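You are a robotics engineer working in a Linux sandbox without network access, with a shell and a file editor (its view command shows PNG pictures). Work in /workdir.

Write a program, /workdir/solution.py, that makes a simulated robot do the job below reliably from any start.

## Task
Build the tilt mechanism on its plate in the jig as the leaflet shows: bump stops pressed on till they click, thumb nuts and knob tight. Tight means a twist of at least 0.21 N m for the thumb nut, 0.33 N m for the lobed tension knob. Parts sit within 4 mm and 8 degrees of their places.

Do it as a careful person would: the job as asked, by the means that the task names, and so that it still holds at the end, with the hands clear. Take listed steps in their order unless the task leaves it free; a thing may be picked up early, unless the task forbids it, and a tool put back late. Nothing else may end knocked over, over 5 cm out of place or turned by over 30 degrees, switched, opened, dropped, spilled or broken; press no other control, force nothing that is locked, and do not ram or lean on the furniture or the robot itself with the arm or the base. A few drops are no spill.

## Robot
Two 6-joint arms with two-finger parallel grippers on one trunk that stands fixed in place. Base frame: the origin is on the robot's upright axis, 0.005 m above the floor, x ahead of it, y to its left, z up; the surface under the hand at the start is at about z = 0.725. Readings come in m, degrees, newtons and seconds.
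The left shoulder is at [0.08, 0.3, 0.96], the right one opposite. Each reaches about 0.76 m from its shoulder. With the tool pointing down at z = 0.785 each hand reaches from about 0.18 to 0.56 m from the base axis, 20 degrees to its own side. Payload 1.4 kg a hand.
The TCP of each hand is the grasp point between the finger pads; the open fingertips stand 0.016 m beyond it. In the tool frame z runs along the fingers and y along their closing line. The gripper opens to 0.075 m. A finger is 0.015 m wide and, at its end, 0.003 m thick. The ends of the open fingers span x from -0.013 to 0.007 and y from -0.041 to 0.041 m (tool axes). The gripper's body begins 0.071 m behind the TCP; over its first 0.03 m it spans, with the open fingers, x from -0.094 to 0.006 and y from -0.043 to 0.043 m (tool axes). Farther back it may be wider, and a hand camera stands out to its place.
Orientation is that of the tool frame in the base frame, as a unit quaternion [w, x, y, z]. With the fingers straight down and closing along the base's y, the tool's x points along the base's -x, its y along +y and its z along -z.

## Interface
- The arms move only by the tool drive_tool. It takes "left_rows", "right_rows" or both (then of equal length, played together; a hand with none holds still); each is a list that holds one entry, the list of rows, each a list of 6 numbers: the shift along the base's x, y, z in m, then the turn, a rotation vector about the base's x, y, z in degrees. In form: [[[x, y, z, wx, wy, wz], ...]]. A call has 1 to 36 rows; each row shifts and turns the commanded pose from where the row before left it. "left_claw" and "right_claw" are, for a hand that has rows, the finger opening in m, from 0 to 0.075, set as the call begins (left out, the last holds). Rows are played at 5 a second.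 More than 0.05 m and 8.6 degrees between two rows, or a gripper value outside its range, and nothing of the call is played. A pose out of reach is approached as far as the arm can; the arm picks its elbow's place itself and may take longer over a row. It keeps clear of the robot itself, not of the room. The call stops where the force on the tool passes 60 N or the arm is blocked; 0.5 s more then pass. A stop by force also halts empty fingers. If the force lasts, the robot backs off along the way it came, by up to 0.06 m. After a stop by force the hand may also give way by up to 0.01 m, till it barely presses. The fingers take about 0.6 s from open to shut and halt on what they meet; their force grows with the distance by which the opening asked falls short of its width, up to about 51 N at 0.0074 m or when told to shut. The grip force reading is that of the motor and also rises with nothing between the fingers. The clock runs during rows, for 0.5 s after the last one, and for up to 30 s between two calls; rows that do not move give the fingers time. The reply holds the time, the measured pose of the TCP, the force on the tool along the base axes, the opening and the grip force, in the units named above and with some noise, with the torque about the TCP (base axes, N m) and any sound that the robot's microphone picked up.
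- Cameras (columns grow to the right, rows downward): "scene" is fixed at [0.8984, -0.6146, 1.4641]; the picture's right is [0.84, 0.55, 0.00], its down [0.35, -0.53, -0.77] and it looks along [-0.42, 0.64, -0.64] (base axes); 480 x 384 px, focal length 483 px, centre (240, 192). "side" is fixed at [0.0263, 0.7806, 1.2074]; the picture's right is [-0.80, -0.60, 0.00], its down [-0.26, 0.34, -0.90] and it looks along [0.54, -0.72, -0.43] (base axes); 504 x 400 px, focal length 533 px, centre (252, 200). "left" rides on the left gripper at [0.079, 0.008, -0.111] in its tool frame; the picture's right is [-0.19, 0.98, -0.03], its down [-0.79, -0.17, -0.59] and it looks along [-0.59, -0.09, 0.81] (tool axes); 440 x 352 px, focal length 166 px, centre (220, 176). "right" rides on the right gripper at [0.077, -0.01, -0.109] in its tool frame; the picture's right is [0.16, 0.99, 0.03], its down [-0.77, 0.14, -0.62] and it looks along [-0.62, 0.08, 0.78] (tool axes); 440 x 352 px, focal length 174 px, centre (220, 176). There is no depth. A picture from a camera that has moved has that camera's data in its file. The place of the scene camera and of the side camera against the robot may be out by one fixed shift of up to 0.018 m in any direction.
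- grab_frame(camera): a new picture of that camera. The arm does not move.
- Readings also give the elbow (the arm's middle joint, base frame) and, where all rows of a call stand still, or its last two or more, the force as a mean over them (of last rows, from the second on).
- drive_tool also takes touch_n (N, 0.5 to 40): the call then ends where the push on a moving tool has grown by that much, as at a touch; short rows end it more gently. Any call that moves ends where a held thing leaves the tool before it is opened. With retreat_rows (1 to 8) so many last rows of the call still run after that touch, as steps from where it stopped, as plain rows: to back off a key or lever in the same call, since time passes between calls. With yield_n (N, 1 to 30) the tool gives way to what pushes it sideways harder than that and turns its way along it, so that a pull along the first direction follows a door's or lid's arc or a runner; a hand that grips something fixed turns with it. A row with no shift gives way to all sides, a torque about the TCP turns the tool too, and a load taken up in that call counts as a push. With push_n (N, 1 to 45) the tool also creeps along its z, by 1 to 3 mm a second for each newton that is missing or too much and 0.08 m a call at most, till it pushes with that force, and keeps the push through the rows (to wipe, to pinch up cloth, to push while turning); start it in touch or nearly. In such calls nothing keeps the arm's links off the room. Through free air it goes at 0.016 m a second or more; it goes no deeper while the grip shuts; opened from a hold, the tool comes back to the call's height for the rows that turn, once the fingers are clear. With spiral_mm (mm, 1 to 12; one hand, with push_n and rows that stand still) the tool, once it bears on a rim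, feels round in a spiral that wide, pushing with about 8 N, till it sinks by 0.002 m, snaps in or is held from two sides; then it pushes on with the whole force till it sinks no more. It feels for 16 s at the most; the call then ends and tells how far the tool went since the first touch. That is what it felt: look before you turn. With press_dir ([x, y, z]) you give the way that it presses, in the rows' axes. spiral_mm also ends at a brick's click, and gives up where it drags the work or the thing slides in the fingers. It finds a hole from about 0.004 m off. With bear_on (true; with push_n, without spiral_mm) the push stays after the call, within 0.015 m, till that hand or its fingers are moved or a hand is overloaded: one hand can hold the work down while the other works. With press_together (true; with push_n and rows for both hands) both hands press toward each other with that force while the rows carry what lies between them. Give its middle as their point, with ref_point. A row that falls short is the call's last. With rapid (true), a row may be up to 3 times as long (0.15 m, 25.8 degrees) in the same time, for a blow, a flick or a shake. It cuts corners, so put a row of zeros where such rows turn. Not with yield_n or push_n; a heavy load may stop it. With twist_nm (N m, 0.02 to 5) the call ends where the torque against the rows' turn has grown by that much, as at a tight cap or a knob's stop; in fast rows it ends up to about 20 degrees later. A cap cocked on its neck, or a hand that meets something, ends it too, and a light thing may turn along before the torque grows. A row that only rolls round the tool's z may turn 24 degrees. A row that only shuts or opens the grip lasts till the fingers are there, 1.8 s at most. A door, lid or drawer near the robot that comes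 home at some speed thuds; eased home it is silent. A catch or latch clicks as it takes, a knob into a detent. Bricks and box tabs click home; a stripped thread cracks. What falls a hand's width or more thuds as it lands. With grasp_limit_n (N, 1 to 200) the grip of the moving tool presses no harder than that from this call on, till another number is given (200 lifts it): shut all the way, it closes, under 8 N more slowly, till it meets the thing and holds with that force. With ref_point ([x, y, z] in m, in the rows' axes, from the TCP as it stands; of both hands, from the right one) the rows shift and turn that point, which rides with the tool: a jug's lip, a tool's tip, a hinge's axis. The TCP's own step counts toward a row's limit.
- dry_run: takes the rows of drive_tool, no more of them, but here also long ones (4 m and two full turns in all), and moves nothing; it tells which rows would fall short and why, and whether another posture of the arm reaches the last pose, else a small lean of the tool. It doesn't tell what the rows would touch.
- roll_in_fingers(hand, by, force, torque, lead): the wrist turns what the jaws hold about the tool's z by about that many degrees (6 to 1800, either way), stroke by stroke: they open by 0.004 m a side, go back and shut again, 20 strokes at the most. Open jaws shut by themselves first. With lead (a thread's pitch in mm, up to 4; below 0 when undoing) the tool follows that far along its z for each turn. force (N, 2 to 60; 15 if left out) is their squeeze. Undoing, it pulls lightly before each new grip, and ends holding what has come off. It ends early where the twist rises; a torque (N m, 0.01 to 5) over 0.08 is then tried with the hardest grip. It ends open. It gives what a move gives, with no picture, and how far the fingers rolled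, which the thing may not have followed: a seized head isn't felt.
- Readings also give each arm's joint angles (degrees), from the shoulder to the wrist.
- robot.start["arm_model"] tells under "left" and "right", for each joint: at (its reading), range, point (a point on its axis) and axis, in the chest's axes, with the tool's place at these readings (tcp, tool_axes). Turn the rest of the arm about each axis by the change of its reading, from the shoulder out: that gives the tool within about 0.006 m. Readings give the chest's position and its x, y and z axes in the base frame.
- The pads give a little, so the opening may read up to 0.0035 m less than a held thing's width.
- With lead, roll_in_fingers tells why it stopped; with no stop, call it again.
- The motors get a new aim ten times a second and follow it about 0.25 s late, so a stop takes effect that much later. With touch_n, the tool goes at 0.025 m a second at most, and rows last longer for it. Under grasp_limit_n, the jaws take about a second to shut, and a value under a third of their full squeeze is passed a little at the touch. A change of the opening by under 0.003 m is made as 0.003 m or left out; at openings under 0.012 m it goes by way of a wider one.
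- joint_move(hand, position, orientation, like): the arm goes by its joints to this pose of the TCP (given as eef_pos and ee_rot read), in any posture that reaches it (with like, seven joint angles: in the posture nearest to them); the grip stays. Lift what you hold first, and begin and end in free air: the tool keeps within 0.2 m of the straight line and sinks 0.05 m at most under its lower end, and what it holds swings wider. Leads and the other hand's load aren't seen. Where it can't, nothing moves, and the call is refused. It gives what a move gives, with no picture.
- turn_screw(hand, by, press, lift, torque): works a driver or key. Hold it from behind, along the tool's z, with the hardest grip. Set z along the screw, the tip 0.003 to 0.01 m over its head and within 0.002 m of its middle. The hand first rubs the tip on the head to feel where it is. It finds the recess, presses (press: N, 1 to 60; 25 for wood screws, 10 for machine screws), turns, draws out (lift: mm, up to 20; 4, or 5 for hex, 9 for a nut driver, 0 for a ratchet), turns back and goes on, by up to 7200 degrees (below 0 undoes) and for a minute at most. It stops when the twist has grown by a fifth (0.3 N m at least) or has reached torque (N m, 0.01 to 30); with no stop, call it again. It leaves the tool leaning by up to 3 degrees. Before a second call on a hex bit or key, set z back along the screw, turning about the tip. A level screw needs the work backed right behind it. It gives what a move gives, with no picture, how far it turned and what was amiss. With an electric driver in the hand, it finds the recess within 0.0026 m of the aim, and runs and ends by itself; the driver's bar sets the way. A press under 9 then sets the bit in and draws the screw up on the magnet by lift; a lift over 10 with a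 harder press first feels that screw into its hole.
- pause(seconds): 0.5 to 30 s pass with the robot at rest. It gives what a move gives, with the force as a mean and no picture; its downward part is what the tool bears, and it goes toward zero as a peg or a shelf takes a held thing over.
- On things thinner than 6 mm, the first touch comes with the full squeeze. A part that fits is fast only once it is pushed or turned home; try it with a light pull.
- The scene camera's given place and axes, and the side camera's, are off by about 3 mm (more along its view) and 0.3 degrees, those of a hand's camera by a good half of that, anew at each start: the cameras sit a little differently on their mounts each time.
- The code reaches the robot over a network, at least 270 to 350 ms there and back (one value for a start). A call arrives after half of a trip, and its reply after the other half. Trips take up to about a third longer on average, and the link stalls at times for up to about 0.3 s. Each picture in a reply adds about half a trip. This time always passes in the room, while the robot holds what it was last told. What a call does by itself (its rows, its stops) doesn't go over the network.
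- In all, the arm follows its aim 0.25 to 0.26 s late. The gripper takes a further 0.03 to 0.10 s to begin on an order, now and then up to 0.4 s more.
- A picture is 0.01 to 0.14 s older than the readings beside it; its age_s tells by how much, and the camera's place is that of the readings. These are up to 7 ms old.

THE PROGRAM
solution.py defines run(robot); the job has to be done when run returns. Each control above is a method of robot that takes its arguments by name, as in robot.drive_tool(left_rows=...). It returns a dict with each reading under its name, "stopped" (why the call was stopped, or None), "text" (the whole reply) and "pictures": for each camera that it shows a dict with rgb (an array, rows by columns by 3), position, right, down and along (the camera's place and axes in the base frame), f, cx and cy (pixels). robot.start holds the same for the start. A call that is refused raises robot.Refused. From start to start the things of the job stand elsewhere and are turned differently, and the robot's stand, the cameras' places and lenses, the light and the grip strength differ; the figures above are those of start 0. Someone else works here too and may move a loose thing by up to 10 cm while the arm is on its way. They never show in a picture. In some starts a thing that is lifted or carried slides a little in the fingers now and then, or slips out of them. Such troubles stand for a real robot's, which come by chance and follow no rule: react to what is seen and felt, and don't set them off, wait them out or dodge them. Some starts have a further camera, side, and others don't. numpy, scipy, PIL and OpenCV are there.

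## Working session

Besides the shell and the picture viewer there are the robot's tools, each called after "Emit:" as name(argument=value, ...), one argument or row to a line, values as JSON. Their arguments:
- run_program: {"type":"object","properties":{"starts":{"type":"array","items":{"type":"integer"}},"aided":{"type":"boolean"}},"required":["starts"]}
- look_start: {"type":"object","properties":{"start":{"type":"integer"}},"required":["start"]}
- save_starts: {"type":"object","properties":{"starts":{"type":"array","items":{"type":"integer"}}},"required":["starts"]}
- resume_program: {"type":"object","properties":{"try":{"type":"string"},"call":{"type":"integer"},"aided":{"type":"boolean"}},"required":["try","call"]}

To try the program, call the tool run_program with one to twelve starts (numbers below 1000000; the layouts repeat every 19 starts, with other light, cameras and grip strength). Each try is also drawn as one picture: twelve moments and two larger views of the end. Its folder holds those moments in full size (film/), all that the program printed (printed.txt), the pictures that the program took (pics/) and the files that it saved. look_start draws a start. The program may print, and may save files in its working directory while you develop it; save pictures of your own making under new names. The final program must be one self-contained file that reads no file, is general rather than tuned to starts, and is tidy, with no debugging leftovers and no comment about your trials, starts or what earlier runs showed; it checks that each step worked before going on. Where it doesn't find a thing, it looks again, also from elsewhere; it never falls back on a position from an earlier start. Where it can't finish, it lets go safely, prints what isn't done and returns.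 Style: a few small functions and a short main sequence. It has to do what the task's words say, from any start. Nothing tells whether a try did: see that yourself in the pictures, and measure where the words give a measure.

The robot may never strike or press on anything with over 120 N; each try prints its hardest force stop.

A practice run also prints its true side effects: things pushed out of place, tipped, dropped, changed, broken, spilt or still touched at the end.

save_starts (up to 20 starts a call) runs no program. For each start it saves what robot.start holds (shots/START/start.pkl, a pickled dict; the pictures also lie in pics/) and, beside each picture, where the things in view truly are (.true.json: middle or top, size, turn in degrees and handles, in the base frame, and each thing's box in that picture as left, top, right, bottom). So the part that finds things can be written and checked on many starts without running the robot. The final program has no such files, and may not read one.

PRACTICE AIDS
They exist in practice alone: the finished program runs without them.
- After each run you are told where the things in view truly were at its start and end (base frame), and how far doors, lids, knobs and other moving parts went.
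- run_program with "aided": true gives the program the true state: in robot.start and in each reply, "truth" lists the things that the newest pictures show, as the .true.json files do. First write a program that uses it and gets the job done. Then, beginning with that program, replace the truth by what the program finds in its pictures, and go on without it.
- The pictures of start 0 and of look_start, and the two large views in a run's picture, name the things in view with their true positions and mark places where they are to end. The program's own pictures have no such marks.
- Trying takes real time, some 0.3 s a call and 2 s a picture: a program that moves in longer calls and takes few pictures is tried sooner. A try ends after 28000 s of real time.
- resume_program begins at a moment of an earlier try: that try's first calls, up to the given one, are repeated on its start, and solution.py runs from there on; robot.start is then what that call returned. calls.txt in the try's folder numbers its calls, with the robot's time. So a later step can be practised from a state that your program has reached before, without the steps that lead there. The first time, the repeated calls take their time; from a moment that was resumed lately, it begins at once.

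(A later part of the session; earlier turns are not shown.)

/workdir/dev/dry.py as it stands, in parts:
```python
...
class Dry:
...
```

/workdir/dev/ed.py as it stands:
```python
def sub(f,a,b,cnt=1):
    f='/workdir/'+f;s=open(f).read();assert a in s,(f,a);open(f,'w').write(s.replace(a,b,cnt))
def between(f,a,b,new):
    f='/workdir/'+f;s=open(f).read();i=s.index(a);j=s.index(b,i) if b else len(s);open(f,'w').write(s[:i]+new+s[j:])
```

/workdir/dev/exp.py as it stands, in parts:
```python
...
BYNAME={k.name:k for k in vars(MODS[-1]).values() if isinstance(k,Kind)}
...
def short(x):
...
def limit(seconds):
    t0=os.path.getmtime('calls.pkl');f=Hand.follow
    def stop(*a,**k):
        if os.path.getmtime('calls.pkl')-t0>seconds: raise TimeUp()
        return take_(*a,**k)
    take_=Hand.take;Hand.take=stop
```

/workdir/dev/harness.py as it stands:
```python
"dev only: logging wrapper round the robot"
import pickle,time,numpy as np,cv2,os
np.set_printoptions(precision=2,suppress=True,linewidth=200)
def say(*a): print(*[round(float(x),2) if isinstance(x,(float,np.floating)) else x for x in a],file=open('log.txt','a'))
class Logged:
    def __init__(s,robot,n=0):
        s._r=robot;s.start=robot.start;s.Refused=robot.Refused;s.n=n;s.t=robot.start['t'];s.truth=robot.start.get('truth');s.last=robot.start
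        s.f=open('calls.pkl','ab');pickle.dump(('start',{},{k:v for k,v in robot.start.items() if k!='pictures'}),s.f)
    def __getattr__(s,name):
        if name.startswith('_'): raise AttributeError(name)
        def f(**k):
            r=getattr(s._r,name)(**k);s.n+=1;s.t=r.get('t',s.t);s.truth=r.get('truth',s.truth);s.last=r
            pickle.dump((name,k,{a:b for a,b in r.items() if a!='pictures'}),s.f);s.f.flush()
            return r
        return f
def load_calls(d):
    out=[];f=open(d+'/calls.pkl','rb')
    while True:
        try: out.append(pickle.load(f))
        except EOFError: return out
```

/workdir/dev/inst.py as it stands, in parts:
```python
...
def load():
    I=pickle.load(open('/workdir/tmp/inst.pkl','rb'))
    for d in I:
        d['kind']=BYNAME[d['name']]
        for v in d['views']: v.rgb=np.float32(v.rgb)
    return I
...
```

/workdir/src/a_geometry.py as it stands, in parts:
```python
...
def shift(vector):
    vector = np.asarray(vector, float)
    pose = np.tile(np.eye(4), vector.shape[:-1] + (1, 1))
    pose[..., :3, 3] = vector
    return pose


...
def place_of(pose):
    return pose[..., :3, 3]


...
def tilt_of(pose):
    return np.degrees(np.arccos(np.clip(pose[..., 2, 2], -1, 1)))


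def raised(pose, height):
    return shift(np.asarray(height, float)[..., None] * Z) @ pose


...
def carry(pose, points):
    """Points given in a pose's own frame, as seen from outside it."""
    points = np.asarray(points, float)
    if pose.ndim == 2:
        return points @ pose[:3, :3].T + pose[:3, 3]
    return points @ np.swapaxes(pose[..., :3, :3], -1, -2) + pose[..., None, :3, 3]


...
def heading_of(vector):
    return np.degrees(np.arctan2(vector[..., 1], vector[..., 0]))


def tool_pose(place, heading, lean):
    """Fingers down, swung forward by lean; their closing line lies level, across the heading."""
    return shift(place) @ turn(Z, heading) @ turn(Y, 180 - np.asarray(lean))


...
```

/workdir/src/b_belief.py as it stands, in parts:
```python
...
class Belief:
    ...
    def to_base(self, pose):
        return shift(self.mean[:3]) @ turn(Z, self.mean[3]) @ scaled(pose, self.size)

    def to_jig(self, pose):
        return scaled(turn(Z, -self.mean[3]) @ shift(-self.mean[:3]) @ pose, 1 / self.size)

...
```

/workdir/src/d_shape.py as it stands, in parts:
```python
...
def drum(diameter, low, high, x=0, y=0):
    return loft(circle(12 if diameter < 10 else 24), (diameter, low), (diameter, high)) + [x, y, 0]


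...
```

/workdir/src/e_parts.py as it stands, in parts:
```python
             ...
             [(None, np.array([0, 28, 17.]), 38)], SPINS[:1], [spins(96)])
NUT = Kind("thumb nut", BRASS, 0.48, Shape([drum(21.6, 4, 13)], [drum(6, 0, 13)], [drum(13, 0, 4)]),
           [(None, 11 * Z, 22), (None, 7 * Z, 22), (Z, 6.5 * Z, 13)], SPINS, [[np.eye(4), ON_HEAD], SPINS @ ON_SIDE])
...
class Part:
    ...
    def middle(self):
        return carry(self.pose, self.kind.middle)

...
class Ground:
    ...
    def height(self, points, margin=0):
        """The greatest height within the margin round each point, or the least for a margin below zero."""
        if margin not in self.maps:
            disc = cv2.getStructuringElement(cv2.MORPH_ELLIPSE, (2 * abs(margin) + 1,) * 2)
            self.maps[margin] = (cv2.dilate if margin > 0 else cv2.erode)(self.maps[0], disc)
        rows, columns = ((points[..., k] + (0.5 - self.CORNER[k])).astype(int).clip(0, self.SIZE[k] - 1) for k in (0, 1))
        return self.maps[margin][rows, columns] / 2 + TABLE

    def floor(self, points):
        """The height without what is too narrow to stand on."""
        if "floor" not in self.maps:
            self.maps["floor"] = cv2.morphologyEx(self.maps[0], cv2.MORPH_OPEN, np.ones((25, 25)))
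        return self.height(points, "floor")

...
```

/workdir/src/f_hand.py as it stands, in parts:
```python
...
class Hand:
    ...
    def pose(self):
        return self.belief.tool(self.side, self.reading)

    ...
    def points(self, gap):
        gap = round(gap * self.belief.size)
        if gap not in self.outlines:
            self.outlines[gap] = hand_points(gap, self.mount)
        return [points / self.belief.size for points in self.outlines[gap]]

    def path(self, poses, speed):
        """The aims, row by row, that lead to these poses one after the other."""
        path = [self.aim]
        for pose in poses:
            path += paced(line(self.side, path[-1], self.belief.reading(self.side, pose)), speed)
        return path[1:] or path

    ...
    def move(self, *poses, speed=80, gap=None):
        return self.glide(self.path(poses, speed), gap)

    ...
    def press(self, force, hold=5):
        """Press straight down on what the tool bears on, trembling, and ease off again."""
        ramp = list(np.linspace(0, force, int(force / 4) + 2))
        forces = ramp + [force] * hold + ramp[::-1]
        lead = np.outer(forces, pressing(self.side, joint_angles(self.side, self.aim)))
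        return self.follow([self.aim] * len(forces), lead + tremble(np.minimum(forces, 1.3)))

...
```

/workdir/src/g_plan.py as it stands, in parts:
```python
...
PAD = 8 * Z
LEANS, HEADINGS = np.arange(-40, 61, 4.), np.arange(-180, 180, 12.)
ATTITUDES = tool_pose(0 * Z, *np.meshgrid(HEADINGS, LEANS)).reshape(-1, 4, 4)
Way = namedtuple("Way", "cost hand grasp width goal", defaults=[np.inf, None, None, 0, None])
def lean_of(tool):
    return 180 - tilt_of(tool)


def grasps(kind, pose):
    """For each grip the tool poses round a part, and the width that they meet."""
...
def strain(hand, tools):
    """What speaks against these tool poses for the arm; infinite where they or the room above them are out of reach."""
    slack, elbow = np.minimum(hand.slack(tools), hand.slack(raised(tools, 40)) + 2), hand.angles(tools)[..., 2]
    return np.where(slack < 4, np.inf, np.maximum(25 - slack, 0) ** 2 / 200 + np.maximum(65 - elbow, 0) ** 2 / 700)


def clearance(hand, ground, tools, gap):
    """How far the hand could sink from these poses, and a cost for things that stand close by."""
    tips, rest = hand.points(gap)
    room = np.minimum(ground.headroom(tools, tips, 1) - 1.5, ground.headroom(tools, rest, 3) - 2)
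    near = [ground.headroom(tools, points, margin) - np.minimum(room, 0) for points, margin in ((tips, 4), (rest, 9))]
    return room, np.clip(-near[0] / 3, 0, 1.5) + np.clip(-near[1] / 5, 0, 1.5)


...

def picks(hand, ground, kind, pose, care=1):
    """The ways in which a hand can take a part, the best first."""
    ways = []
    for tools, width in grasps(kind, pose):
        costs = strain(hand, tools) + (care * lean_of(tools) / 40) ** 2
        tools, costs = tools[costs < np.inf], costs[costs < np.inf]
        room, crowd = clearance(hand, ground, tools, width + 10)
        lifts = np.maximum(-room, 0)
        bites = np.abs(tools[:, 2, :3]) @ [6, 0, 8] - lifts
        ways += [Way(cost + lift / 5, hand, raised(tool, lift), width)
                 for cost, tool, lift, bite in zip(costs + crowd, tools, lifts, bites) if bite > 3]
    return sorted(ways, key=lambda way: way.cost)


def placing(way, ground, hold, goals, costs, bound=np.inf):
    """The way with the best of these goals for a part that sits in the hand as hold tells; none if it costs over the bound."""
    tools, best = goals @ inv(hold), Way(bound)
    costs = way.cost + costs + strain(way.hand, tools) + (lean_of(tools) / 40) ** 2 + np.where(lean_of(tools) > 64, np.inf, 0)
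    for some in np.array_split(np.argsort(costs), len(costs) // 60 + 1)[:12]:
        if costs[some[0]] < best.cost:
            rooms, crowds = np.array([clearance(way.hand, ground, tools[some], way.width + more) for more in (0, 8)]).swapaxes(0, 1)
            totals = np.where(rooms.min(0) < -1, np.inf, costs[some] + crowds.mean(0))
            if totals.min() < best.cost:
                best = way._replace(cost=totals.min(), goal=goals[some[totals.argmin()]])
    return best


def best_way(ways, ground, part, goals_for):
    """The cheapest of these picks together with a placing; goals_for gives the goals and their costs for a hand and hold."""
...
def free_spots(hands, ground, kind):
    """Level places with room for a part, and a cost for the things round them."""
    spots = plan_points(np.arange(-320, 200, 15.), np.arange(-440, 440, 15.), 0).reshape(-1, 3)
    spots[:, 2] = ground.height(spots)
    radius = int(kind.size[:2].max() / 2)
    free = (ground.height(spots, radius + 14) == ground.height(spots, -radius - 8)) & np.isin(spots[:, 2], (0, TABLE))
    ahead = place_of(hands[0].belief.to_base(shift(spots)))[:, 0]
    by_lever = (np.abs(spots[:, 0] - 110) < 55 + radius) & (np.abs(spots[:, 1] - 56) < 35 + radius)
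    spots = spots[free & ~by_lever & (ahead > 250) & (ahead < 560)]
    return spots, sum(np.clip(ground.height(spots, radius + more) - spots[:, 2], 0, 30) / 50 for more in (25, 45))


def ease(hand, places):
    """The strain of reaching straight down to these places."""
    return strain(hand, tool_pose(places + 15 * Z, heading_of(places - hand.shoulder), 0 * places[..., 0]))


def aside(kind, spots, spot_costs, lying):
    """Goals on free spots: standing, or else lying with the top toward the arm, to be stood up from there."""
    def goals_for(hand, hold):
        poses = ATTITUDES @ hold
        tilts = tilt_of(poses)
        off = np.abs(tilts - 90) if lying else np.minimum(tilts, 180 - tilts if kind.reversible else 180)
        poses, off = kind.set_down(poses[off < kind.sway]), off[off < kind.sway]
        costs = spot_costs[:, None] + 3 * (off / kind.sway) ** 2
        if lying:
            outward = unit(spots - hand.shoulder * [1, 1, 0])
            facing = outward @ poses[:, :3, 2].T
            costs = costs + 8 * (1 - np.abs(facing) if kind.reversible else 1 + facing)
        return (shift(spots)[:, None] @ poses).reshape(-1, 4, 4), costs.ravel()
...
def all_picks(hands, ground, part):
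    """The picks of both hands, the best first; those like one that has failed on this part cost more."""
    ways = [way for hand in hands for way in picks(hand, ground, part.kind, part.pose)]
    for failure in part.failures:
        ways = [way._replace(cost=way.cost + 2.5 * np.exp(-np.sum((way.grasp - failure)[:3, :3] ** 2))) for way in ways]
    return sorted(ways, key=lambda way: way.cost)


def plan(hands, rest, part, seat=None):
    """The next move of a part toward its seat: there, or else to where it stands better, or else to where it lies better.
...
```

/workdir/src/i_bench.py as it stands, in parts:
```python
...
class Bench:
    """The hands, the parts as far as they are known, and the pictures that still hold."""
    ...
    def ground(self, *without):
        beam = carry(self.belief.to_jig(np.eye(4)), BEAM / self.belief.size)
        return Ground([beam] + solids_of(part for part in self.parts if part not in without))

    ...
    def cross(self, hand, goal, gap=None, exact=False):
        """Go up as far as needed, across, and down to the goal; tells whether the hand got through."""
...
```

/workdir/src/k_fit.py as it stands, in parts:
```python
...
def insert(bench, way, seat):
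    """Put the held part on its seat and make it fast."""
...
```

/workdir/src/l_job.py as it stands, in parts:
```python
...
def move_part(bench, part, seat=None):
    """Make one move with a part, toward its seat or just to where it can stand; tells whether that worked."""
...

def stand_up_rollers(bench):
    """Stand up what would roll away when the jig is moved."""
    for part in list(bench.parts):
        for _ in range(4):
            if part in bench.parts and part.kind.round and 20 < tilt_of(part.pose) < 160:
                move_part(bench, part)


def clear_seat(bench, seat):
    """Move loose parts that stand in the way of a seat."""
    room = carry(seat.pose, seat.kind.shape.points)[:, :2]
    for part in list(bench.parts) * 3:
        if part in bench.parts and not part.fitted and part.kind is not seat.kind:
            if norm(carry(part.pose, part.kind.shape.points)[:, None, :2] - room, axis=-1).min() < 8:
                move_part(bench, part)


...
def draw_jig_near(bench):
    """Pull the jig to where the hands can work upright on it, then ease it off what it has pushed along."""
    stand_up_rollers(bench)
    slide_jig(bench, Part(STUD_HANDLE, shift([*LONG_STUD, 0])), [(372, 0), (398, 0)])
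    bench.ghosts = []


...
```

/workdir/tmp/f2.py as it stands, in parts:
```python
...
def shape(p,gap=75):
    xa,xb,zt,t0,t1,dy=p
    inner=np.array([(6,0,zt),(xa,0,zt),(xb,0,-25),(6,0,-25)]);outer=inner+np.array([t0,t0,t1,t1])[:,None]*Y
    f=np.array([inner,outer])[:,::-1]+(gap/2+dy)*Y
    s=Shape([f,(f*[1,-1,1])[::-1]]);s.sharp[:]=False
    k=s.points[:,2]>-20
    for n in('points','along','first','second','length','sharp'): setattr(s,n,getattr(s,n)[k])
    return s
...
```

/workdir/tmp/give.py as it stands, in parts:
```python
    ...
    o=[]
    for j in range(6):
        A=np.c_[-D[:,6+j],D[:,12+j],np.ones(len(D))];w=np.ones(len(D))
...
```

```bash
cd /workdir && python3 - <<'E'
import sys;sys.path.insert(0,'/workdir/dev')
from ed import *
between('src/g_plan.py','def ease(','def aside(','''def ease(hand, ground, places, lean):
    """What speaks against reaching out to these places with the tool at this lean."""
    tools = tool_pose(places + 20 * Z, heading_of(places - hand.shoulder), lean + 0 * places[:, 0])
    return strain(hand, tools) + np.clip(-clearance(hand, ground, tools, 30)[0], 0, 2 + lean / 10)


def choice(spots, costs):
    """Many of the cheapest spots and a few of the others, with their costs."""
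    chosen = np.argsort(costs)[np.unique((np.linspace(0, 0.95, 50) ** 2 * len(costs)).astype(int))]
    return spots[chosen], costs[chosen]


''')
between('src/g_plan.py','    onward = costs + (np.min([ease(hand, spots)',None,'''    onward = np.min([ease(hand, rest, spots, 0) + cost for hand, cost in zip(hands, at_seat)], 0) - min(*at_seat, 99)
    standing = best_way(ways, rest, part, aside(part.kind, *choice(spots, costs + onward.clip(0, 12)), False))
    if direct.cost < standing.cost + 4:
        return direct, True
    if standing.hand:
        return standing, False
    onward = np.min([ease(hand, rest, spots, 48) for hand in hands], 0)
    return best_way(ways, rest, part, aside(part.kind, *choice(spots, costs + 2 * onward), True)), False
''')
E
cat > tmp/pl.py <<'E'
import sys;sys.path[:0]=['/workdir/dev','/workdir/src']
import exp
from exp import *
from dry import Dry
exp.log=lambda *a:None
def chain(B,part,seat):
    out=[];t=time.time()
    for _ in range(5):
        way,last=plan(B.hands,B.ground(part),part,seat)
        if not way.hand: out.append('NONE');break
        T=way.goal@inv(inv(way.grasp)@part.pose)
        out.append('%s c%.1f w%.0f l%.0f>%.0f t%.0f'%(way.hand.side[0],way.cost,way.width,lean_of(way.grasp)*-np.sign(way.grasp[2,0]+1e-9),lean_of(T)*-np.sign(T[2,0]+1e-9),tilt_of(way.goal)))
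        part.pose=way.goal
        if last and seat: part.fitted=True;break
        rests=shift([*part.middle[:2],BARE.floor(part.middle)])@part.kind.rests
        part.pose=rests[np.argmax(rests[:,:3,2]@part.pose[:3,2]+.5*rests[:,:3,0]@part.pose[:3,0])] if not part.kind.reversible else rests[np.argmax(abs(rests[:,:3,2]@part.pose[:3,2]))]
        if not seat and tilt_of(part.pose)<20: break
    else: out.append('LOOP')
    return out,time.time()-t
if __name__=='__main__':
  for tag in('survey','survey2'):
    D=pickle.load(open(f'/workdir/tmp/parts_{tag}.pkl','rb'))
    for i in list(D)[int(sys.argv[1])::2]:
        B=Bench(Dry(i));j,L=D[i];B.belief.mean[:5]=j;B.parts=[Part(BYNAME[n],p) for n,p in L];N=0;T=0
        if tag=='survey2': B.belief.mean[:2]=398,0
        jobs=[(p,None) for p in B.parts if p.kind.round and 20<tilt_of(p.pose)<160] if tag=='survey' else [(None,s) for s in SEATS]
        for part,seat in jobs:
            if seat:
                loose=[p for p in B.parts if p.kind is seat.kind and not p.fitted]
                if not loose: continue
                part=min(loose,key=lambda p:norm(p.middle-place_of(seat.pose)))
            s=short(part);b=place_of(B.belief.to_base(shift(part.middle)))[:2].round();o,t=chain(B,part,seat);N+=len(o);T+=t
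            if len(o)>2 or o[-1] in('NONE','LOOP') or float(o[-1].split()[1][1:])>8: print(i,tag,s,b,o)
        print(i,tag,'moves',N,'cpu %.0f'%T)
E
(python3 tmp/pl.py 0 > tmp/o0 2>&1 & python3 tmp/pl.py 1 > tmp/o1 2>&1; wait); cat tmp/o0 tmp/o1 | sed -E 's/ +/ /g'
```

```text
0 survey spring[-128.2 48.3 -5.9] t91 h5 s1.00 [404. 123.] ['NONE']
0 survey moves 3 cpu 2
4 survey moves 3 cpu 3
7 survey stop[-130.6 182.7 -3.9] t89 h179 s1.00 [393. 69.] ['NONE']
7 survey moves 2 cpu 1
9 survey sleeve[204.9 -65.7 -5. ] t90 h0 s1.00 [ 714. -111.] ['NONE']
9 survey moves 4 cpu 4
13 survey sleeve[197. -40.2 -5. ] t90 h0 s1.00 [ 732. -134.] ['NONE']
13 survey moves 4 cpu 4
16 survey sleeve[207.3 12. -5.4] t91 h165 s1.00 [707. -92.] ['NONE']
16 survey moves 3 cpu 3
0 survey2 stop[-127.6 36.8 -4.1] t89 h-87 s1.00 [269. 24.] ['NONE']
0 survey2 stop[-127.6 36.8 -4.1] t89 h-87 s1.00 [269. 24.] ['NONE']
0 survey2 spring[-125.7 64.8 -4.9] t1 h-3 s1.00 [268. 52.] ['NONE']
0 survey2 sleeve[124.1 62.1 15.7] t0 h2 s1.00 [514. 73.] ['NONE']
0 survey2 sleeve[124.1 62.1 15.7] t0 h2 s1.00 [514. 73.] ['NONE']
0 survey2 nut[-130.1 -193.6 -5.5] t1 h3 s1.00 [ 289. -203.] ['NONE']
0 survey2 nut[-130.1 -193.6 -5.5] t1 h3 s1.00 [ 289. -203.] ['NONE']
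0 survey2 nut[-130.1 -193.6 -5.5] t1 h3 s1.00 [ 289. -203.] ['NONE']
0 survey2 moves 21 cpu 13
4 survey2 nut[-129.6 -42.5 -5.9] t2 h3 s1.00 [268. -32.] ['NONE']
4 survey2 nut[-129.6 -42.5 -5.9] t2 h3 s1.00 [268. -32.] ['NONE']
4 survey2 nut[-129.6 -42.5 -5.9] t2 h3 s1.00 [268. -32.] ['NONE']
4 survey2 nut[-129.6 -42.5 -5.9] t2 h3 s1.00 [268. -32.] ['NONE']
4 survey2 moves 22 cpu 11
7 survey2 stop[-128.1 134.2 -4.3] t89 h-85 s1.00 [288. 135.] ['NONE']
7 survey2 stop[-128.1 134.2 -4.3] t89 h-85 s1.00 [288. 135.] ['NONE']
7 survey2 nut[-129.8 -94.7 -5.3] t1 h1 s1.00 [270. -79.] ['NONE']
7 survey2 nut[-129.8 -94.7 -5.3] t1 h1 s1.00 [270. -79.] ['NONE']
7 survey2 nut[-129.8 -94.7 -5.3] t1 h1 s1.00 [270. -79.] ['NONE']
7 survey2 nut[-129.8 -94.7 -5.3] t1 h1 s1.00 [270. -79.] ['NONE']
7 survey2 moves 22 cpu 11
9 survey2 stop[ 60.8 297.5 8. ] t90 h105 s1.00 [460. 277.] ['l c1.2 w21 l16>-0 t90', 'l c4.7 w16 l44>-36 t10', 'r c1.0 w16 l-4>-4 t0']
9 survey2 bush[-126. -14.3 -1.3] t1 h0 s1.00 [280. -11.] ['NONE']
9 survey2 bush[-126. -14.3 -1.3] t1 h0 s1.00 [280. -11.] ['NONE']
9 survey2 nut[-130.1 53.6 -5.7] t1 h2 s1.00 [277. 52.] ['NONE']
9 survey2 nut[-130.1 53.6 -5.7] t1 h2 s1.00 [277. 52.] ['NONE']
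9 survey2 nut[-130.1 53.6 -5.7] t1 h2 s1.00 [277. 52.] ['NONE']
9 survey2 moves 24 cpu 13
13 survey2 nut[-129.8 -305. -5.5] t1 h1 s1.00 [ 267. -293.] ['NONE']
13 survey2 nut[-129.8 -305. -5.5] t1 h1 s1.00 [ 267. -293.] ['NONE']
13 survey2 moves 25 cpu 14
16 survey2 bush[-130.9 -14.2 -6.6] t90 h-180 s1.00 [274. -7.] ['NONE']
16 survey2 bush[-130.9 -14.2 -6.6] t90 h-180 s1.00 [274. -7.] ['NONE']
16 survey2 nut[-129.8 -197.9 -5.3] t1 h5 s1.00 [ 266. -180.] ['NONE']
16 survey2 nut[-129.8 -197.9 -5.3] t1 h5 s1.00 [ 266. -180.] ['NONE']
16 survey2 nut[-129.8 -197.9 -5.3] t1 h5 s1.00 [ 266. -180.] ['NONE']
16 survey2 moves 22 cpu 12
3 survey moves 1 cpu 1
5 survey moves 2 cpu 2
8 survey stop[-136.5 38.8 -4.5] t90 h127 s1.00 [373. 2.] ['NONE']
8 survey moves 3 cpu 3
10 survey moves 4 cpu 4
14 survey moves 1 cpu 1
18 survey stop[116.5 257.7 7.8] t89 h5 s1.00 [607. 211.] ['l c3.6 w21 l-24>-0 t90', 'l c0.3 w16 l-0>-0 t90', 'l c3.2 w16 l52>-36 t2']
18 survey moves 4 cpu 3
3 survey2 sleeve[123.5 50.4 15.6] t1 h5 s1.00 [520. 47.] ['NONE']
3 survey2 sleeve[123.5 50.4 15.6] t1 h5 s1.00 [520. 47.] ['NONE']
3 survey2 sleeve[123.5 50.4 15.6] t1 h5 s1.00 [520. 47.] ['NONE']
3 survey2 nut[-130.3 -275.2 -4.9] t1 h-3 s1.00 [ 266. -267.] ['NONE']
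3 survey2 nut[-130.3 -275.2 -4.9] t1 h-3 s1.00 [ 266. -267.] ['NONE']
3 survey2 moves 23 cpu 11
5 survey2 stop[-93.8 172.7 8. ] t90 h171 s1.00 [293. 166.] ['l c0.3 w21 l-0>-0 t90', 'l c4.0 w16 l52>-28 t10', 'l c0.7 w21 l4>4 t0']
5 survey2 nut[-130. -201.9 -5.4] t2 h-2 s1.00 [ 282. -210.] ['NONE']
5 survey2 nut[-130. -201.9 -5.4] t2 h-2 s1.00 [ 282. -210.] ['NONE']
5 survey2 nut[-130. -201.9 -5.4] t2 h-2 s1.00 [ 282. -210.] ['NONE']
5 survey2 moves 24 cpu 12
8 survey2 stop[-130.1 9.7 -4.5] t91 h-179 s1.00 [276. 27.] ['r c11.3 w16 l8>4 t95', 'r c3.5 w16 l-36>52 t2', 'l c1.0 w16 l8>8 t0']
8 survey2 spring[ 64.1 272.5 5.9] t92 h45 s1.00 [497. 248.] ['NONE']
8 survey2 nut[-130. -263.9 -5.3] t1 h-1 s1.00 [ 239. -231.] ['NONE']
8 survey2 nut[-130. -263.9 -5.3] t1 h-1 s1.00 [ 239. -231.] ['NONE']
8 survey2 moves 23 cpu 9
10 survey2 bush[-131. -32.3 -0.5] t90 h-179 s1.00 [279. -40.] ['l c1.2 w12 l-4>-4 t90', 'l c0.0 w22 l-0>-0 t90', 'l c0.0 w22 l-0>-0 t90', 'l c0.0 w22 l-0>-0 t90', 'l c0.0 w22 l-0>-0 t90', 'LOOP']
10 survey2 nut[-129.9 -218.8 -5.1] t1 h1 s1.00 [ 294. -214.] ['NONE']
10 survey2 nut[-129.9 -218.8 -5.1] t1 h1 s1.00 [ 294. -214.] ['NONE']
10 survey2 nut[-129.9 -218.8 -5.1] t1 h1 s1.00 [ 294. -214.] ['NONE']
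10 survey2 moves 27 cpu 17
14 survey2 stop[-127.9 175.6 -1.3] t179 h179 s1.00 [254. 152.] ['NONE']
14 survey2 bush[-126.1 69.2 -1.1] t1 h1 s1.00 [269. 51.] ['NONE']
14 survey2 bush[-126.1 69.2 -1.1] t1 h1 s1.00 [269. 51.] ['NONE']
14 survey2 moves 20 cpu 8
18 survey2 stop[116.8 258.2 7.5] t88 h5 s1.00 [513. 256.] ['l c0.6 w21 l-2>-0 t90', 'l c0.3 w21 l-0>-0 t90', 'l c0.3 w21 l-0>-0 t90', 'l c0.3 w21 l-0>-0 t90', 'l c0.3 w21 l-0>-0 t90', 'LOOP']
18 survey2 bush[-114.2 -84.9 11. ] t180 h-46 s1.00 [285. -84.] ['l c8.8 w12 l44>-32 t104', 'r c7.1 w24 l36>-40 t14', 'r c0.2 w12 l4>4 t0']
18 survey2 bush[-130.7 91.2 -0.3] t90 h-180 s1.00 [269. 90.] ['r c0.8 w12 l-8>-8 t90', 'r c2.8 w12 l48>-40 t2', 'r c0.0 w12 l-0>-0 t0']
18 survey2 moves 31 cpu 14
```

```bash
cd /workdir && python3 - <<'E'
import pickle,numpy as np,glob
np.set_printoptions(precision=1,suppress=True,linewidth=200)
A,B=[pickle.load(open(f'tmp/parts_{t}.pkl','rb')) for t in('survey','survey2')]
for i in A: print(i,A[i][0][:4],B[i][0][:4])
for r in sorted(glob.glob('runs/011_*')):
    f=open(r+'/views.pkl','rb');o=[]
    while True:
        try: d=pickle.load(f)
        except EOFError: break
        if 'slide' in d['tag']: o.append(d['side'][0]+str(d['jig'][[0,1,3]].round()))
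    print(r,' '.join(o).replace('.','').replace('  ',' '))
E
```

```text
0 [534.4  86.9 740.2   5.3] [424.5  39.7 737.6   5.5]
3 [508.4  38.5 737.7  -1.7] [424.3  32.  739.1  -0.9]
4 [505.1   8.9 743.    0.1] [435.6   4.9 744.6  -4.5]
5 [489.6  46.2 742.3   2. ] [430.   35.  744.4   3.8]
7 [ 492.8 -117.3  735.8   -7.3] [418.8 -49.9 735.6  -4.4]
8 [499.5 -47.1 746.4  -5.6] [450.4 -34.7 749.7  -8.4]
9 [521.1 -56.4 747.9   2.1] [434.  -45.6 749.3  -1.1]
10 [550.6  32.9 743.6   4.4] [434.9  30.5 743.9   4.8]
13 [541.4 -95.9 738.7   0.3] [431.3 -38.9 738.9  -1. ]
14 [497.5 -13.6 737.4   8.3] [433.1 -15.  739.3   7.3]
16 [ 512.1 -102.3  740.2   -0.2] [441.2 -41.4 741.6  -3. ]
18 [495.8 -45.4 747.8   0.9] [450.1 -35.7 749.    0.1]
runs/011_start0 l[534 88  5] l[534 87  5] l[405 32  1] l[380 27 -2] l[385 31 -1] l[386 32 -1] l[413 36  2] l[411 34  2] l[411 33  2] l[411 35  2]
runs/011_start1 r[536 17  4] r[536 17  4] r[412 18  6] r[377 17  7] r[381 13  7] r[382 13  6] r[384 14  6] r[423 14  9] r[422 14 10] r[422 14 10]
runs/011_start10 l[551 33  4] l[551 33  4] l[399 28  2] l[378 31  2] l[382 32  3] l[402 29  5] l[401 29  5]
runs/011_start18 r[498 -48  1] r[497 -48  1] r[418 -24 -3] r[378 -25 -4] r[384 -27 -5] r[385 -27 -5] r[410 -37 -8] r[410 -37 -8] r[409 -35 -8] r[408 -36 -8]
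runs/011_start4 r[506  8  0] r[506  8  0] r[402 17 -9] r[381 11 -11] r[387  8 -11] r[400  4 -11] r[400  4 -11] r[400  4 -11] r[401  4 -11] r[398  5 -11]
runs/011_start5 l[492 48  2] l[492 48  2] l[404 25 -3] l[381 27 -3] l[386 31 -3] l[387 32 -3] l[405 35 -1] l[404 34 -1]
runs/011_start7 r[ 494 -117  -7] r[ 494 -117  -7] r[406 -44 -6] r[379 -28 -6] r[383 -35 -7] r[386 -35 -7] r[423 -28 -11] r[421 -26 -11] r[420 -24 -11] r[420 -27 -11]
```

```bash
cd /workdir && cat > tmp/p1.py <<'E'
from pl import *
def setup(tag,i,near):
    D=pickle.load(open(f'/workdir/tmp/parts_{tag}.pkl','rb'));B=Bench(Dry(i));j,L=D[i];B.belief.mean[:5]=j;B.parts=[Part(BYNAME[n],p) for n,p in L]
    if tag=='survey2': B.belief.mean[:2]=398,0
    return B,min(B.parts,key=lambda p:norm(p.middle[:2]-near))
def show(B,part):
    g=B.ground(part);W=all_picks(B.hands,g,part);print(short(part),len(W),[short(w) for w in W[:3]])
    h=B.hands[0]
    for tools,width in grasps(part.kind,part.pose):
        ok=strain(h,tools)<99
        print(width,' '.join('%.0f:%.0f'%(lean_of(t)*-np.sign(t[2,0]),clearance(h,g,t,width+10)[0]) for t in tools[ok]))
if __name__=='__main__':
  for a in[('survey',7,[-130,182]),('survey',8,[-136,38]),('survey',0,[-128,48]),('survey2',8,[64,272])]: show(*setup(*a))
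  for a,seat in[(('survey2',10,[-131,-32]),2),(('survey2',18,[116,258]),0)]:
    B,p=setup(*a);print(chain(B,p,SEATS[seat]));show(B,p);print(place_of(B.belief.to_base(p.pose)))
    g=B.ground(p);S,c=free_spots(B.hands,g,p.kind);e=np.min([ease(h,g,S,48) for h in B.hands],0);i=np.argsort(e)[:8];print(len(S),np.c_[S,c,e][i].round(1).tolist())
E
python3 tmp/p1.py
```

```text
stop[-130.6  182.7   -3.9] t89 h179 s1.00 0 []
16 -20:-13 -16:-12 -12:-11 -8:-10 -4:-10 0:-12 4:-11 8:-10 12:-9 16:-9 20:-12 24:-11 28:-10 32:-10 36:-9 40:-9 44:-8 48:-8 52:-8 56:-14 60:-26
21 -40:-29 -36:-17 -36:-20 -32:-17 -32:-17 -28:-17 -28:-17 -24:-17 -24:-17 -20:-17 -20:-17 -16:-16 -16:-16 -12:-16 -12:-16 -8:-16 -8:-16 -4:-15 -4:-15 1:-15 1:-15 4:-15 4:-15 8:-16 12:-16 16:-16 20:-16 24:-17 28:-17 32:-17 36:-17 40:-17 44:-17 48:-17 52:-16 56:-25 60:-37
stop[-136.5   38.8   -4.5] t90 h127 s1.00 0 []
16 -12:-16 -8:-16 -4:-15 0:-15 4:-14 8:-14 12:-14 16:-14 20:-14 24:-14 28:-13 32:-14 36:-13 40:-14 44:-14 48:-14 52:-15 56:-15 60:-23
21 -40:-13 -40:-69 -36:-13 -36:-61 -32:-13 -32:-53 -28:-13 -28:-44 -24:-13 -24:-36 -20:-14 -20:-28 -16:-13 -16:-19 -12:-14 -12:-16 -8:-14 -8:-16 -4:-14 -4:-15 0:-15 0:-15 4:-15 4:-14 8:-16 8:-14 12:-13 12:-14 16:-13 16:-14 20:-11 20:-13 24:-11 24:-13 28:-12 28:-13 32:-13 36:-13 40:-13 44:-14 48:-13 52:-14 56:-14 60:-23
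spring[-128.2   48.3   -5.9] t91 h5 s1.00 0 []
12.2 -24:-37 -20:-30 -16:-23 -12:-17 -8:-16 -4:-16 0:-16 4:-15 8:-15 12:-15 16:-15 20:-15 24:-15 28:-15 32:-15 36:-15 40:-15 44:-16 48:-16 52:-16 56:-17 60:-21
12.2 -24:-37 -20:-30 -16:-22 -12:-15 -8:-14 -4:-13 0:-13 4:-12 8:-12 12:-11 16:-13 20:-13 24:-12 28:-12 32:-12 36:-11 40:-10 44:-11 48:-10 52:-9 56:-10 60:-21
14.6 -40:-24 -36:-18 -32:-18 -32:-26 -28:-18 -28:-24 -24:-18 -24:-21 -20:-19 -16:-17 -12:-17 -8:-17 -4:-16 1:-16 4:-16 8:-17 12:-17 16:-17 20:-17 24:-18 28:-18 32:-18 36:-18 40:-18 44:-18 48:-18 52:-20 56:-30 60:-29
spring[ 64.1 272.5   5.9] t92 h45 s1.00 0 []
12.2 -12:-17 -8:-17 -4:-17 0:-16 4:-17 8:-17 12:-18 16:-18 20:-18 24:-18 28:-18 32:-18 36:-18 40:-18 44:-18 48:-18 52:-16 56:-16 60:-25
12.2 -16:-19 -12:-18 -8:-17 -4:-17 0:-16 4:-16 8:-16 12:-17 16:-17 20:-17 24:-18 28:-18 32:-18 36:-18 40:-18 44:-18 48:-18 52:-18 56:-18 60:-25
14.6 -12:-18 -8:-19 -4:-19 2:-19 4:-19 8:-16 12:-19 16:-19 20:-15 24:-18 28:-18 32:-18 36:-18 40:-16 44:-16 48:-20 52:-30 56:-39 60:-49
(['l c1.3 w12 l-4>-4 t90', 'r c2.9 w12 l-32>56 t2', 'r c0.3 w12 l-0>-0 t0'], 1.9139597415924072)
bush[30.  4. 15.] t0 h180 s1.00 31 ['Way(right c0.1 w22 at[30.  3. 23.] lean4 hd90)', 'Way(right c0.1 w22 at[30.  3. 23.] lean8 hd90)', 'Way(right c0.2 w22 at[30.  4. 23.] lean-0 hd90)']
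24 -4:-1 0:-1 4:-1 8:-1 12:-2 16:-19 20:-28 24:-37 28:-46 32:-48 36:-50 40:-52 44:-60 48:-63 52:-65 56:-62 60:-64
12 -8:-51 -4:-49 0:-41 4:-44 8:-41 12:-38 16:-30 20:-26 24:-24 28:-15 32:-3 36:-3 40:-3 44:-3 48:-2 52:-9 56:-19 60:-30
22 -8:-74 -4:-66 0:-63 4:-61 8:-58 12:-49 16:-47 20:-45 24:-35 28:-27 32:-12 36:-2 40:-2 44:-2 48:-4 52:-14 56:-24 60:-35
[425.62   6.06 747.62]
250 [[-170.0, -215.0, -12.0, 0.5, 0.0], [-170.0, -200.0, -12.0, 0.5, 0.0], [-170.0, -230.0, -12.0, 0.5, 0.0], [-170.0, -245.0, -12.0, 0.5, 0.0], [-170.0, -275.0, -12.0, 0.2, 0.0], [-170.0, -185.0, -12.0, 0.3, 0.0], [-170.0, -170.0, -12.0, 0.3, 0.0], [-170.0, -155.0, -12.0, 0.2, 0.0]]
(['l c0.6 w21 l-2>-0 t90', 'l c3.6 w16 l48>-36 t6', 'l c1.1 w16 l-4>-4 t0'], 1.90934157371521)
stop[ 30.  -32.   14.5] t0 h75 s1.00 116 ['Way(left c0.1 w16 at[ 31. -31.  23.] lean-12 hd60)', 'Way(left c0.4 w16 at[ 31. -30.  23.] lean-16 hd60)', 'Way(left c0.5 w16 at[ 30. -32.  23.] lean-4 hd48)']
16 -40:-93 -40:-93 -40:-26 -40:-30 -36:-91 -36:-92 -36:-92 -36:-17 -36:-19 -36:-22 -32:-89 -32:-90 -32:-91 -32:-10 -32:-12 -32:-13 -28:-87 -28:-90 -28:-90 -28:-3 -28:-4 -28:-5 -24:-86 -24:-88 -24:-88 -24:-4 -24:-2 -24:-1 -20:-84 -20:-87 -20:-89 -20:-3 -20:-1 -20:-0 -16:-82 -16:-86 -16:-88 -16:-2 -16:-0 -16:-0 -12:-80 -12:-84 -12:-86 -12:-73 -12:-2 -12:-2 -12:0 -12:0 -8:-78 -8:-83 -8:-85 -8:-72 -8:-1 -8:-1 -8:0 -8:0 -4:-77 -4:-82 -4:-84 -4:-71 -4:-65 -4:-3 -4:-3 -4:-0 -4:1 -4:-45 0:-75 0:-78 0:-83 0:-70 0:-64 0:-53 0:1 0:-2 0:-2 0:1 0:1 0:-64 4:-73 4:-76 4:-82 4:-69 4:-58 4:-53 4:-53 4:-65 4:-46 4:1 4:1 4:1 4:1 4:1 4:1 4:-1 4:-1 4:1 4:-46 4:-65 8:-69 8:-75 8:-78 8:-68 8:-57 8:-52 8:-59 8:-65 8:-60 8:-32 8:1 8:1 8:1 8:1 8:1 8:-1 8:-1 8:-32 8:-60 8:-65 12:-67 12:-70 12:-76 12:-67 12:-62 12:-58 12:-53 12:-66 12:-66 12:-47 12:-33 12:-10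 12:-4 12:-4 12:-4 12:-10 12:-33 12:-47 12:-66 12:-60 16:-69 16:-75 16:-65 16:-56 16:-52 16:-53 16:-59 16:-67 16:-61 16:-41 16:-34 16:-12 16:-12 16:-12 16:-34 16:-49 16:-61 16:-72 20:-64 20:-74 20:-64 20:-60 20:-50 20:-58 20:-66 20:-73 20:-62 20:-50 20:-43 20:-29 20:-14 20:-29 20:-43 20:-50 20:-62 20:-73 24:-59 24:-69 24:-63 24:-59 24:-55 24:-52 24:-66 24:-74 24:-69 24:-58 24:-51 24:-38 24:-13 24:-38 24:-51 24:-58 24:-69 24:-74 28:-58 28:-68 28:-60 28:-49 28:-47 28:-50 28:-67 28:-75 28:-70 28:-65 28:-59 28:-46 28:-16 28:-46 28:-59 28:-65 28:-70 28:-75 32:-57 32:-60 32:-48 32:-52 32:-55 32:-65 32:-76 32:-76 32:-66 32:-61 32:-55 32:-14 32:-55 32:-61 32:-66 32:-76 36:-56 36:-56 36:-55 36:-45 36:-50 36:-65 36:-77 36:-77 36:-72 36:-67 36:-57 36:-12 36:-57 36:-67 36:-72 36:-77 40:-31 40:-55 40:-43 40:-48 40:-52 40:-66 40:-78 40:-78 40:-73 40:-69 40:-64 40:-15 40:-59 40:-69 40:-73 40:-78 44:-5 44:-46 44:-50 44:-38 44:-46 44:-62 44:-79 44:-79 44:-75 44:-70 44:-66 44:-12 44:-66 44:-70 44:-75 44:-79 48:-0 48:-14 48:-46 48:-43 48:-48 48:-63 48:-80 48:-80 48:-76 48:-72 48:-68 48:-9 48:-68 48:-72 48:-76 48:-80 52:-25 52:-21 52:-30 52:-38 52:-64 52:-81 52:-81 52:-77 52:-74 52:-70 52:-6 52:-66 52:-77 52:-77 56:-36 56:-32 56:-13 56:-36 56:-60 56:-82 56:-82 56:-79 56:-79 56:-76 56:-6 56:-72 56:-79 56:-79 60:-47 60:-43 60:-24 60:-38 60:-60 60:-83 60:-83 60:-80 60:-80 60:-77 60:-17 60:-77 60:-80 60:-80
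21 0:-70 4:-65 8:-65 12:-64 16:-70 20:-64 24:-62 28:-68 32:-68 36:-59 40:-65 44:-65 48:-55 52:-61 56:-57 60:-46
[427.72 -31.63 753.01]
315 [[160.0, 430.0, -12.0, 0.5, 0.0], [160.0, 340.0, 0.0, 0.4, 0.0], [160.0, 325.0, 0.0, 0.4, 0.0], [160.0, 310.0, 0.0, 0.0, 0.0], [160.0, 205.0, 0.0, 0.3, 0.0], [160.0, 295.0, 0.0, 0.3, 0.0], [145.0, 340.0, 0.0, 0.9, 0.0], [145.0, 325.0, 0.0, 0.4, 0.0]]
```

```bash
cd /workdir && python3 - <<'E'
import sys;sys.path.insert(0,'/workdir/dev')
from ed import *
between('src/g_plan.py','def picks(','def placing(','''def picks(hand, ground, kind, pose, care=1, offset=0):
    """The ways in which a hand can take a part, the best first; the pads sit off the middle by the offset."""
    ways = []
    for tools, width in grasps(kind, pose):
        tools = shift(offset * np.cross(tools[:, :3, 1], Z)) @ tools
        costs = strain(hand, tools) + (care * lean_of(tools) / 40) ** 2
        tools, costs = tools[costs < np.inf], costs[costs < np.inf]
        room, crowd = clearance(hand, ground, tools, width + 10)
        lifts = np.maximum(-room, 0)
        bites = np.abs(tools[:, 2, :3]) @ [6, 0, 8] - lifts
        ways += [Way(cost + lift / 5, hand, raised(tool, lift), width)
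                 for cost, tool, lift, bite in zip(costs + crowd, tools, lifts, bites) if bite > 3]
    return sorted(ways, key=lambda way: way.cost)


''')
sub('src/g_plan.py','''    for failure in part.failures:''','''    if not ways:
        ways = [way for hand in hands for offset in (-4, 4) for way in picks(hand, ground, part.kind, part.pose, 1, offset)]
    for failure in part.failures:''')
sub('src/g_plan.py','''        costs = spot_costs[:, None] + 3 * (off / kind.sway) ** 2
''','''        lowest = carry(poses @ inv(hold), np.concatenate(hand.points(20))[::3])[..., 2].min(1)
        poses, off = poses[lowest > 1], off[lowest > 1]
        costs = spot_costs[:, None] + 3 * (off / kind.sway) ** 2
''')
sub('src/g_plan.py','np.linspace(0, 0.95, 50) ** 2','np.linspace(0, 0.99, 80) ** 2')
sub('src/g_plan.py','''    return spots, sum(np.clip(ground.height(spots, radius + more) - spots[:, 2], 0, 30) / 50 for more in (25, 45))''',
'''    crowd = sum(np.clip(ground.height(spots, radius + more) - spots[:, 2], 0, 30) / 50 for more in (25, 45))
    return spots, crowd + 3 * (spots[:, 2] < 0)''')
between('src/l_job.py','def stand_up_rollers','def clear_seat','''def in_lane(part):
    """Whether a part lies on the table between the jig and the robot."""
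    return part.middle[0] < -120 and abs(part.middle[1]) < 500


def clear_lane(bench):
    """Stand up what would roll when the jig is pulled, and lift onto the jig what lies in its way."""
    for part in sorted(bench.parts, key=lambda part: abs(part.pose[2, 2]) < 0.5):
        for _ in range(6):
            if part in bench.parts and (in_lane(part) or part.kind.round and 20 < tilt_of(part.pose) < 160):
                move_part(bench, part)


''')
sub('src/l_job.py','stand_up_rollers(bench)','clear_lane(bench)')
sub('src/l_job.py','[(372, 0), (398, 0)]','[(372, 0)] * any(map(in_lane, bench.parts)) + [(398, 0)]')
sub('tmp/pl.py',"if p.kind.round and 20<tilt_of(p.pose)<160]","if in_lane(p) or p.kind.round and 20<tilt_of(p.pose)<160]")
sub('tmp/pl.py',"if not seat and tilt_of(part.pose)<20: break","if not seat and not(in_lane(part) or part.kind.round and 20<tilt_of(part.pose)<160): break")
sub('tmp/pl.py',"range(5)","range(6)")
between('tmp/pl.py',"if __name__",None,'''def job(B,i,part,seat):
    s=short(part);b=place_of(B.belief.to_base(shift(part.middle)))[:2].round();o,t=chain(B,part,seat)
    if len(o)>2 or o[-1] in('NONE','LOOP') or float(o[-1].split()[1][1:])>8: print(i,bool(seat),s,b,o)
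    return len(o)
if __name__=='__main__':
    D=pickle.load(open(f'/workdir/tmp/parts_survey.pkl','rb'))
    for i in list(D)[int(sys.argv[1])::2]:
        B=Bench(Dry(i));j,L=D[i];B.belief.mean[:5]=j;B.parts=[Part(BYNAME[n],p) for n,p in L];t=time.time()
        N=sum(job(B,i,p,None) for p in sorted(B.parts,key=lambda p:abs(p.pose[2,2])<.5) if in_lane(p) or p.kind.round and 20<tilt_of(p.pose)<160);M=0
        J=B.belief.to_base(np.eye(4));B.belief.mean[:2]=398,0
        for p in B.parts:
            if in_lane(p): p.pose=shift([-26,0,0])@p.pose
            elif BARE.floor(p.middle)<0: p.pose=B.belief.to_jig(J)@p.pose
        for seat in SEATS:
            room=carry(seat.pose,seat.kind.shape.points)[:,:2]
            for p in B.parts:
                if not p.fitted and p.kind is not seat.kind and norm(carry(p.pose,p.kind.shape.points)[:,None,:2]-room,axis=-1).min()<8: M+=job(B,i,p,None)
            loose=[p for p in B.parts if p.kind is seat.kind and not p.fitted]
            if loose: p=min(loose,key=lambda p:norm(p.middle-place_of(seat.pose)));M+=job(B,i,p,seat);p.fitted=True
        print(i,'moves',N,M,'cpu %.0f'%(time.time()-t))
''')
E
(python3 tmp/pl.py 0 > tmp/o0 2>&1 & python3 tmp/pl.py 1 > tmp/o1 2>&1; wait); cat tmp/o0 tmp/o1 | sed -E 's/ +/ /g'
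```

```text
0 False nut[-197.3 -344. -3.6] t176 h178 s1.00 [ 372. -269.] ['r c6.2 w22 l48>-36 t94', 'r c0.1 w13 l-4>-0 t90', 'r c2.8 w22 l48>-36 t6']
0 False stop[-115.2 4.1 8. ] t89 h-53 s1.00 [421. 80.] ['r c8.3 w16 l36>-36 t17']
0 moves 9 21 cpu 21
4 True nut[-113.4 -175.1 8. ] t177 h-173 s1.00 [ 287. -172.] ['r c4.6 w22 l52>-32 t97', 'r c0.0 w13 l-0>-0 t90', 'r c3.0 w22 l48>-36 t6', 'r c5.1 w22 l-0>-0 t0']
4 moves 5 24 cpu 17
7 moves 7 21 cpu 12
9 False sleeve[204.9 -65.7 -5. ] t90 h0 s1.00 [ 714. -111.] ['NONE']
9 moves 7 20 cpu 12
13 False sleeve[197. -40.2 -5. ] t90 h0 s1.00 [ 732. -134.] ['NONE']
13 True knob[ 400.3 -363.6 1.5] t5 h-2 s1.00 [ 787. -349.] ['NONE']
13 moves 5 21 cpu 17
16 False bush[-136.1 44.7 -6.4] t91 h151 s1.00 [384. -60.] ['NONE']
16 False sleeve[207.3 12. -5.4] t91 h165 s1.00 [707. -92.] ['NONE']
16 True bush[-162.1 44.7 -6.4] t91 h151 s1.00 [245. 43.] ['NONE']
16 True sleeve[328.8 -96.3 -5.4] t91 h165 s1.00 [707. -92.] ['NONE']
16 moves 6 20 cpu 12
3 moves 5 21 cpu 14
5 True nut[ -97.9 -365.9 7.7] t175 h179 s1.00 [ 313. -369.] ['r c3.8 w22 l56>-28 t97', 'r c0.0 w13 l-0>-0 t90', 'r c0.0 w13 l-0>-0 t90', 'r c0.0 w13 l-0>-0 t90', 'r c0.0 w13 l-0>-0 t90', 'r c0.0 w13 l-0>-0 t90', 'LOOP']
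5 moves 4 27 cpu 20
8 moves 5 21 cpu 11
10 True nut[ 48.7 -397.3 -4.8] t0 h8 s1.00 [ 472. -367.] ['NONE']
10 moves 6 21 cpu 13
14 False stop[-136.1 184.6 -1.4] t179 h-178 s1.00 [342. 144.] ['NONE']
14 True stop[-162.1 184.6 -1.4] t179 h-178 s1.00 [218. 154.] ['NONE']
14 moves 4 20 cpu 10
18 moves 6 21 cpu 13
```

```bash
cd /workdir && python3 - <<'E'
import sys;sys.path.insert(0,'/workdir/dev')
from ed import *
sub('src/e_parts.py','[drum(6, 0, 13)], [drum(13, 0, 4)]','[drum(6, 0, 13), drum(13, 0, 4)[:1]], [drum(13, 0, 4)]')
sub('src/g_plan.py','np.arange(-40, 61, 4.)','np.arange(-40, 69, 4.)')
sub('src/g_plan.py','lean_of(tools) > 64','lean_of(tools) > 72')
E
(python3 dev/dry.py 3 & python3 dev/dry.py 26; wait) | tail;for i in 3 26; do grep -E "FAIL|Error|File|check" tmp/dry_start$i/log.txt | cut -c1-170 | sed -E 's/ +/ /g' | tail -22; done
```

```text
limit left [ -33.   23.  121.   36.   -0. -159.] [349.  92. 801.]
limit left [ -33.   22.  122.   36.   -0. -167.] [352.  96. 801.]
limit left [ -34.   22.  122.   36.   -0. -176.] [355. 100. 801.]
limit left [-34.  22. 122.  36.  -0. 176.] [357. 104. 801.]
limit left [-34.  22. 122.  36.  -0. 167.] [360. 108. 801.]
limit left [-34.  23. 121.  36.  -0. 159.] [362. 112. 800.]
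limit left [-35.  23. 121.  36.   0. 150.] [365. 116. 800.]
limit left [-35.  24. 120.  37.   0. 142.] [368. 120. 800.]
limit left [-35.  24. 118.  37.   0. 134.] [370. 124. 800.]
limit left [-34.  25. 117.  38.   0. 126.] [373. 128. 800.]
 54 82 == checkpoint survey cpu 2 rss 115
 210 368 == checkpoint pulled cpu 13 rss 178
 275 527 == checkpoint s0 cpu 17 rss 178
 305 612 == checkpoint s1 cpu 18 rss 178
 325 655 == checkpoint s2 cpu 19 rss 178
 362 729 == checkpoint s3 cpu 21 rss 178
 382 768 == checkpoint s4 cpu 22 rss 178
 402 808 == checkpoint s5 cpu 23 rss 178
 438 873 == checkpoint s6 cpu 25 rss 178
 459 916 == checkpoint s7 cpu 26 rss 178
 480 962 == checkpoint s8 cpu 27 rss 178
 500 1002 == checkpoint s9 cpu 28 rss 178
 520 1042 == checkpoint s10 cpu 30 rss 178
 544 1093 == checkpoint s11 cpu 30 rss 178
 617 1290 == checkpoint s12 cpu 32 rss 178
 707 1522 == checkpoint s13 cpu 35 rss 178
 773 1672 == checkpoint s14 cpu 38 rss 178
 827 1790 == checkpoint s15 cpu 39 rss 178
 847 1831 == checkpoint s16 cpu 40 rss 178
 867 1875 == checkpoint s17 cpu 41 rss 178
 915 1996 == checkpoint s18 cpu 42 rss 178
 54 82 == checkpoint survey cpu 2 rss 115
 242 437 == checkpoint pulled cpu 15 rss 174
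 262 478 == checkpoint s7 cpu 16 rss 174
 318 597 == checkpoint s8 cpu 20 rss 174
 338 640 == checkpoint s9 cpu 21 rss 174
 358 684 == checkpoint s10 cpu 22 rss 174
 382 730 == checkpoint s11 cpu 23 rss 174
 474 969 == checkpoint s12 cpu 26 rss 174
 564 1202 == checkpoint s13 cpu 29 rss 174
 564 1202 ! FAILED fit a thumb nut could not be fitted
 File "/workdir/solution.py", line 11, in run
 fit(B,seat);checkpoint(B,'s%d'%i)
 File "/workdir/dev/exp.py", line 29, in g
 File "/workdir/src/l_job.py", line 70, in fit
```

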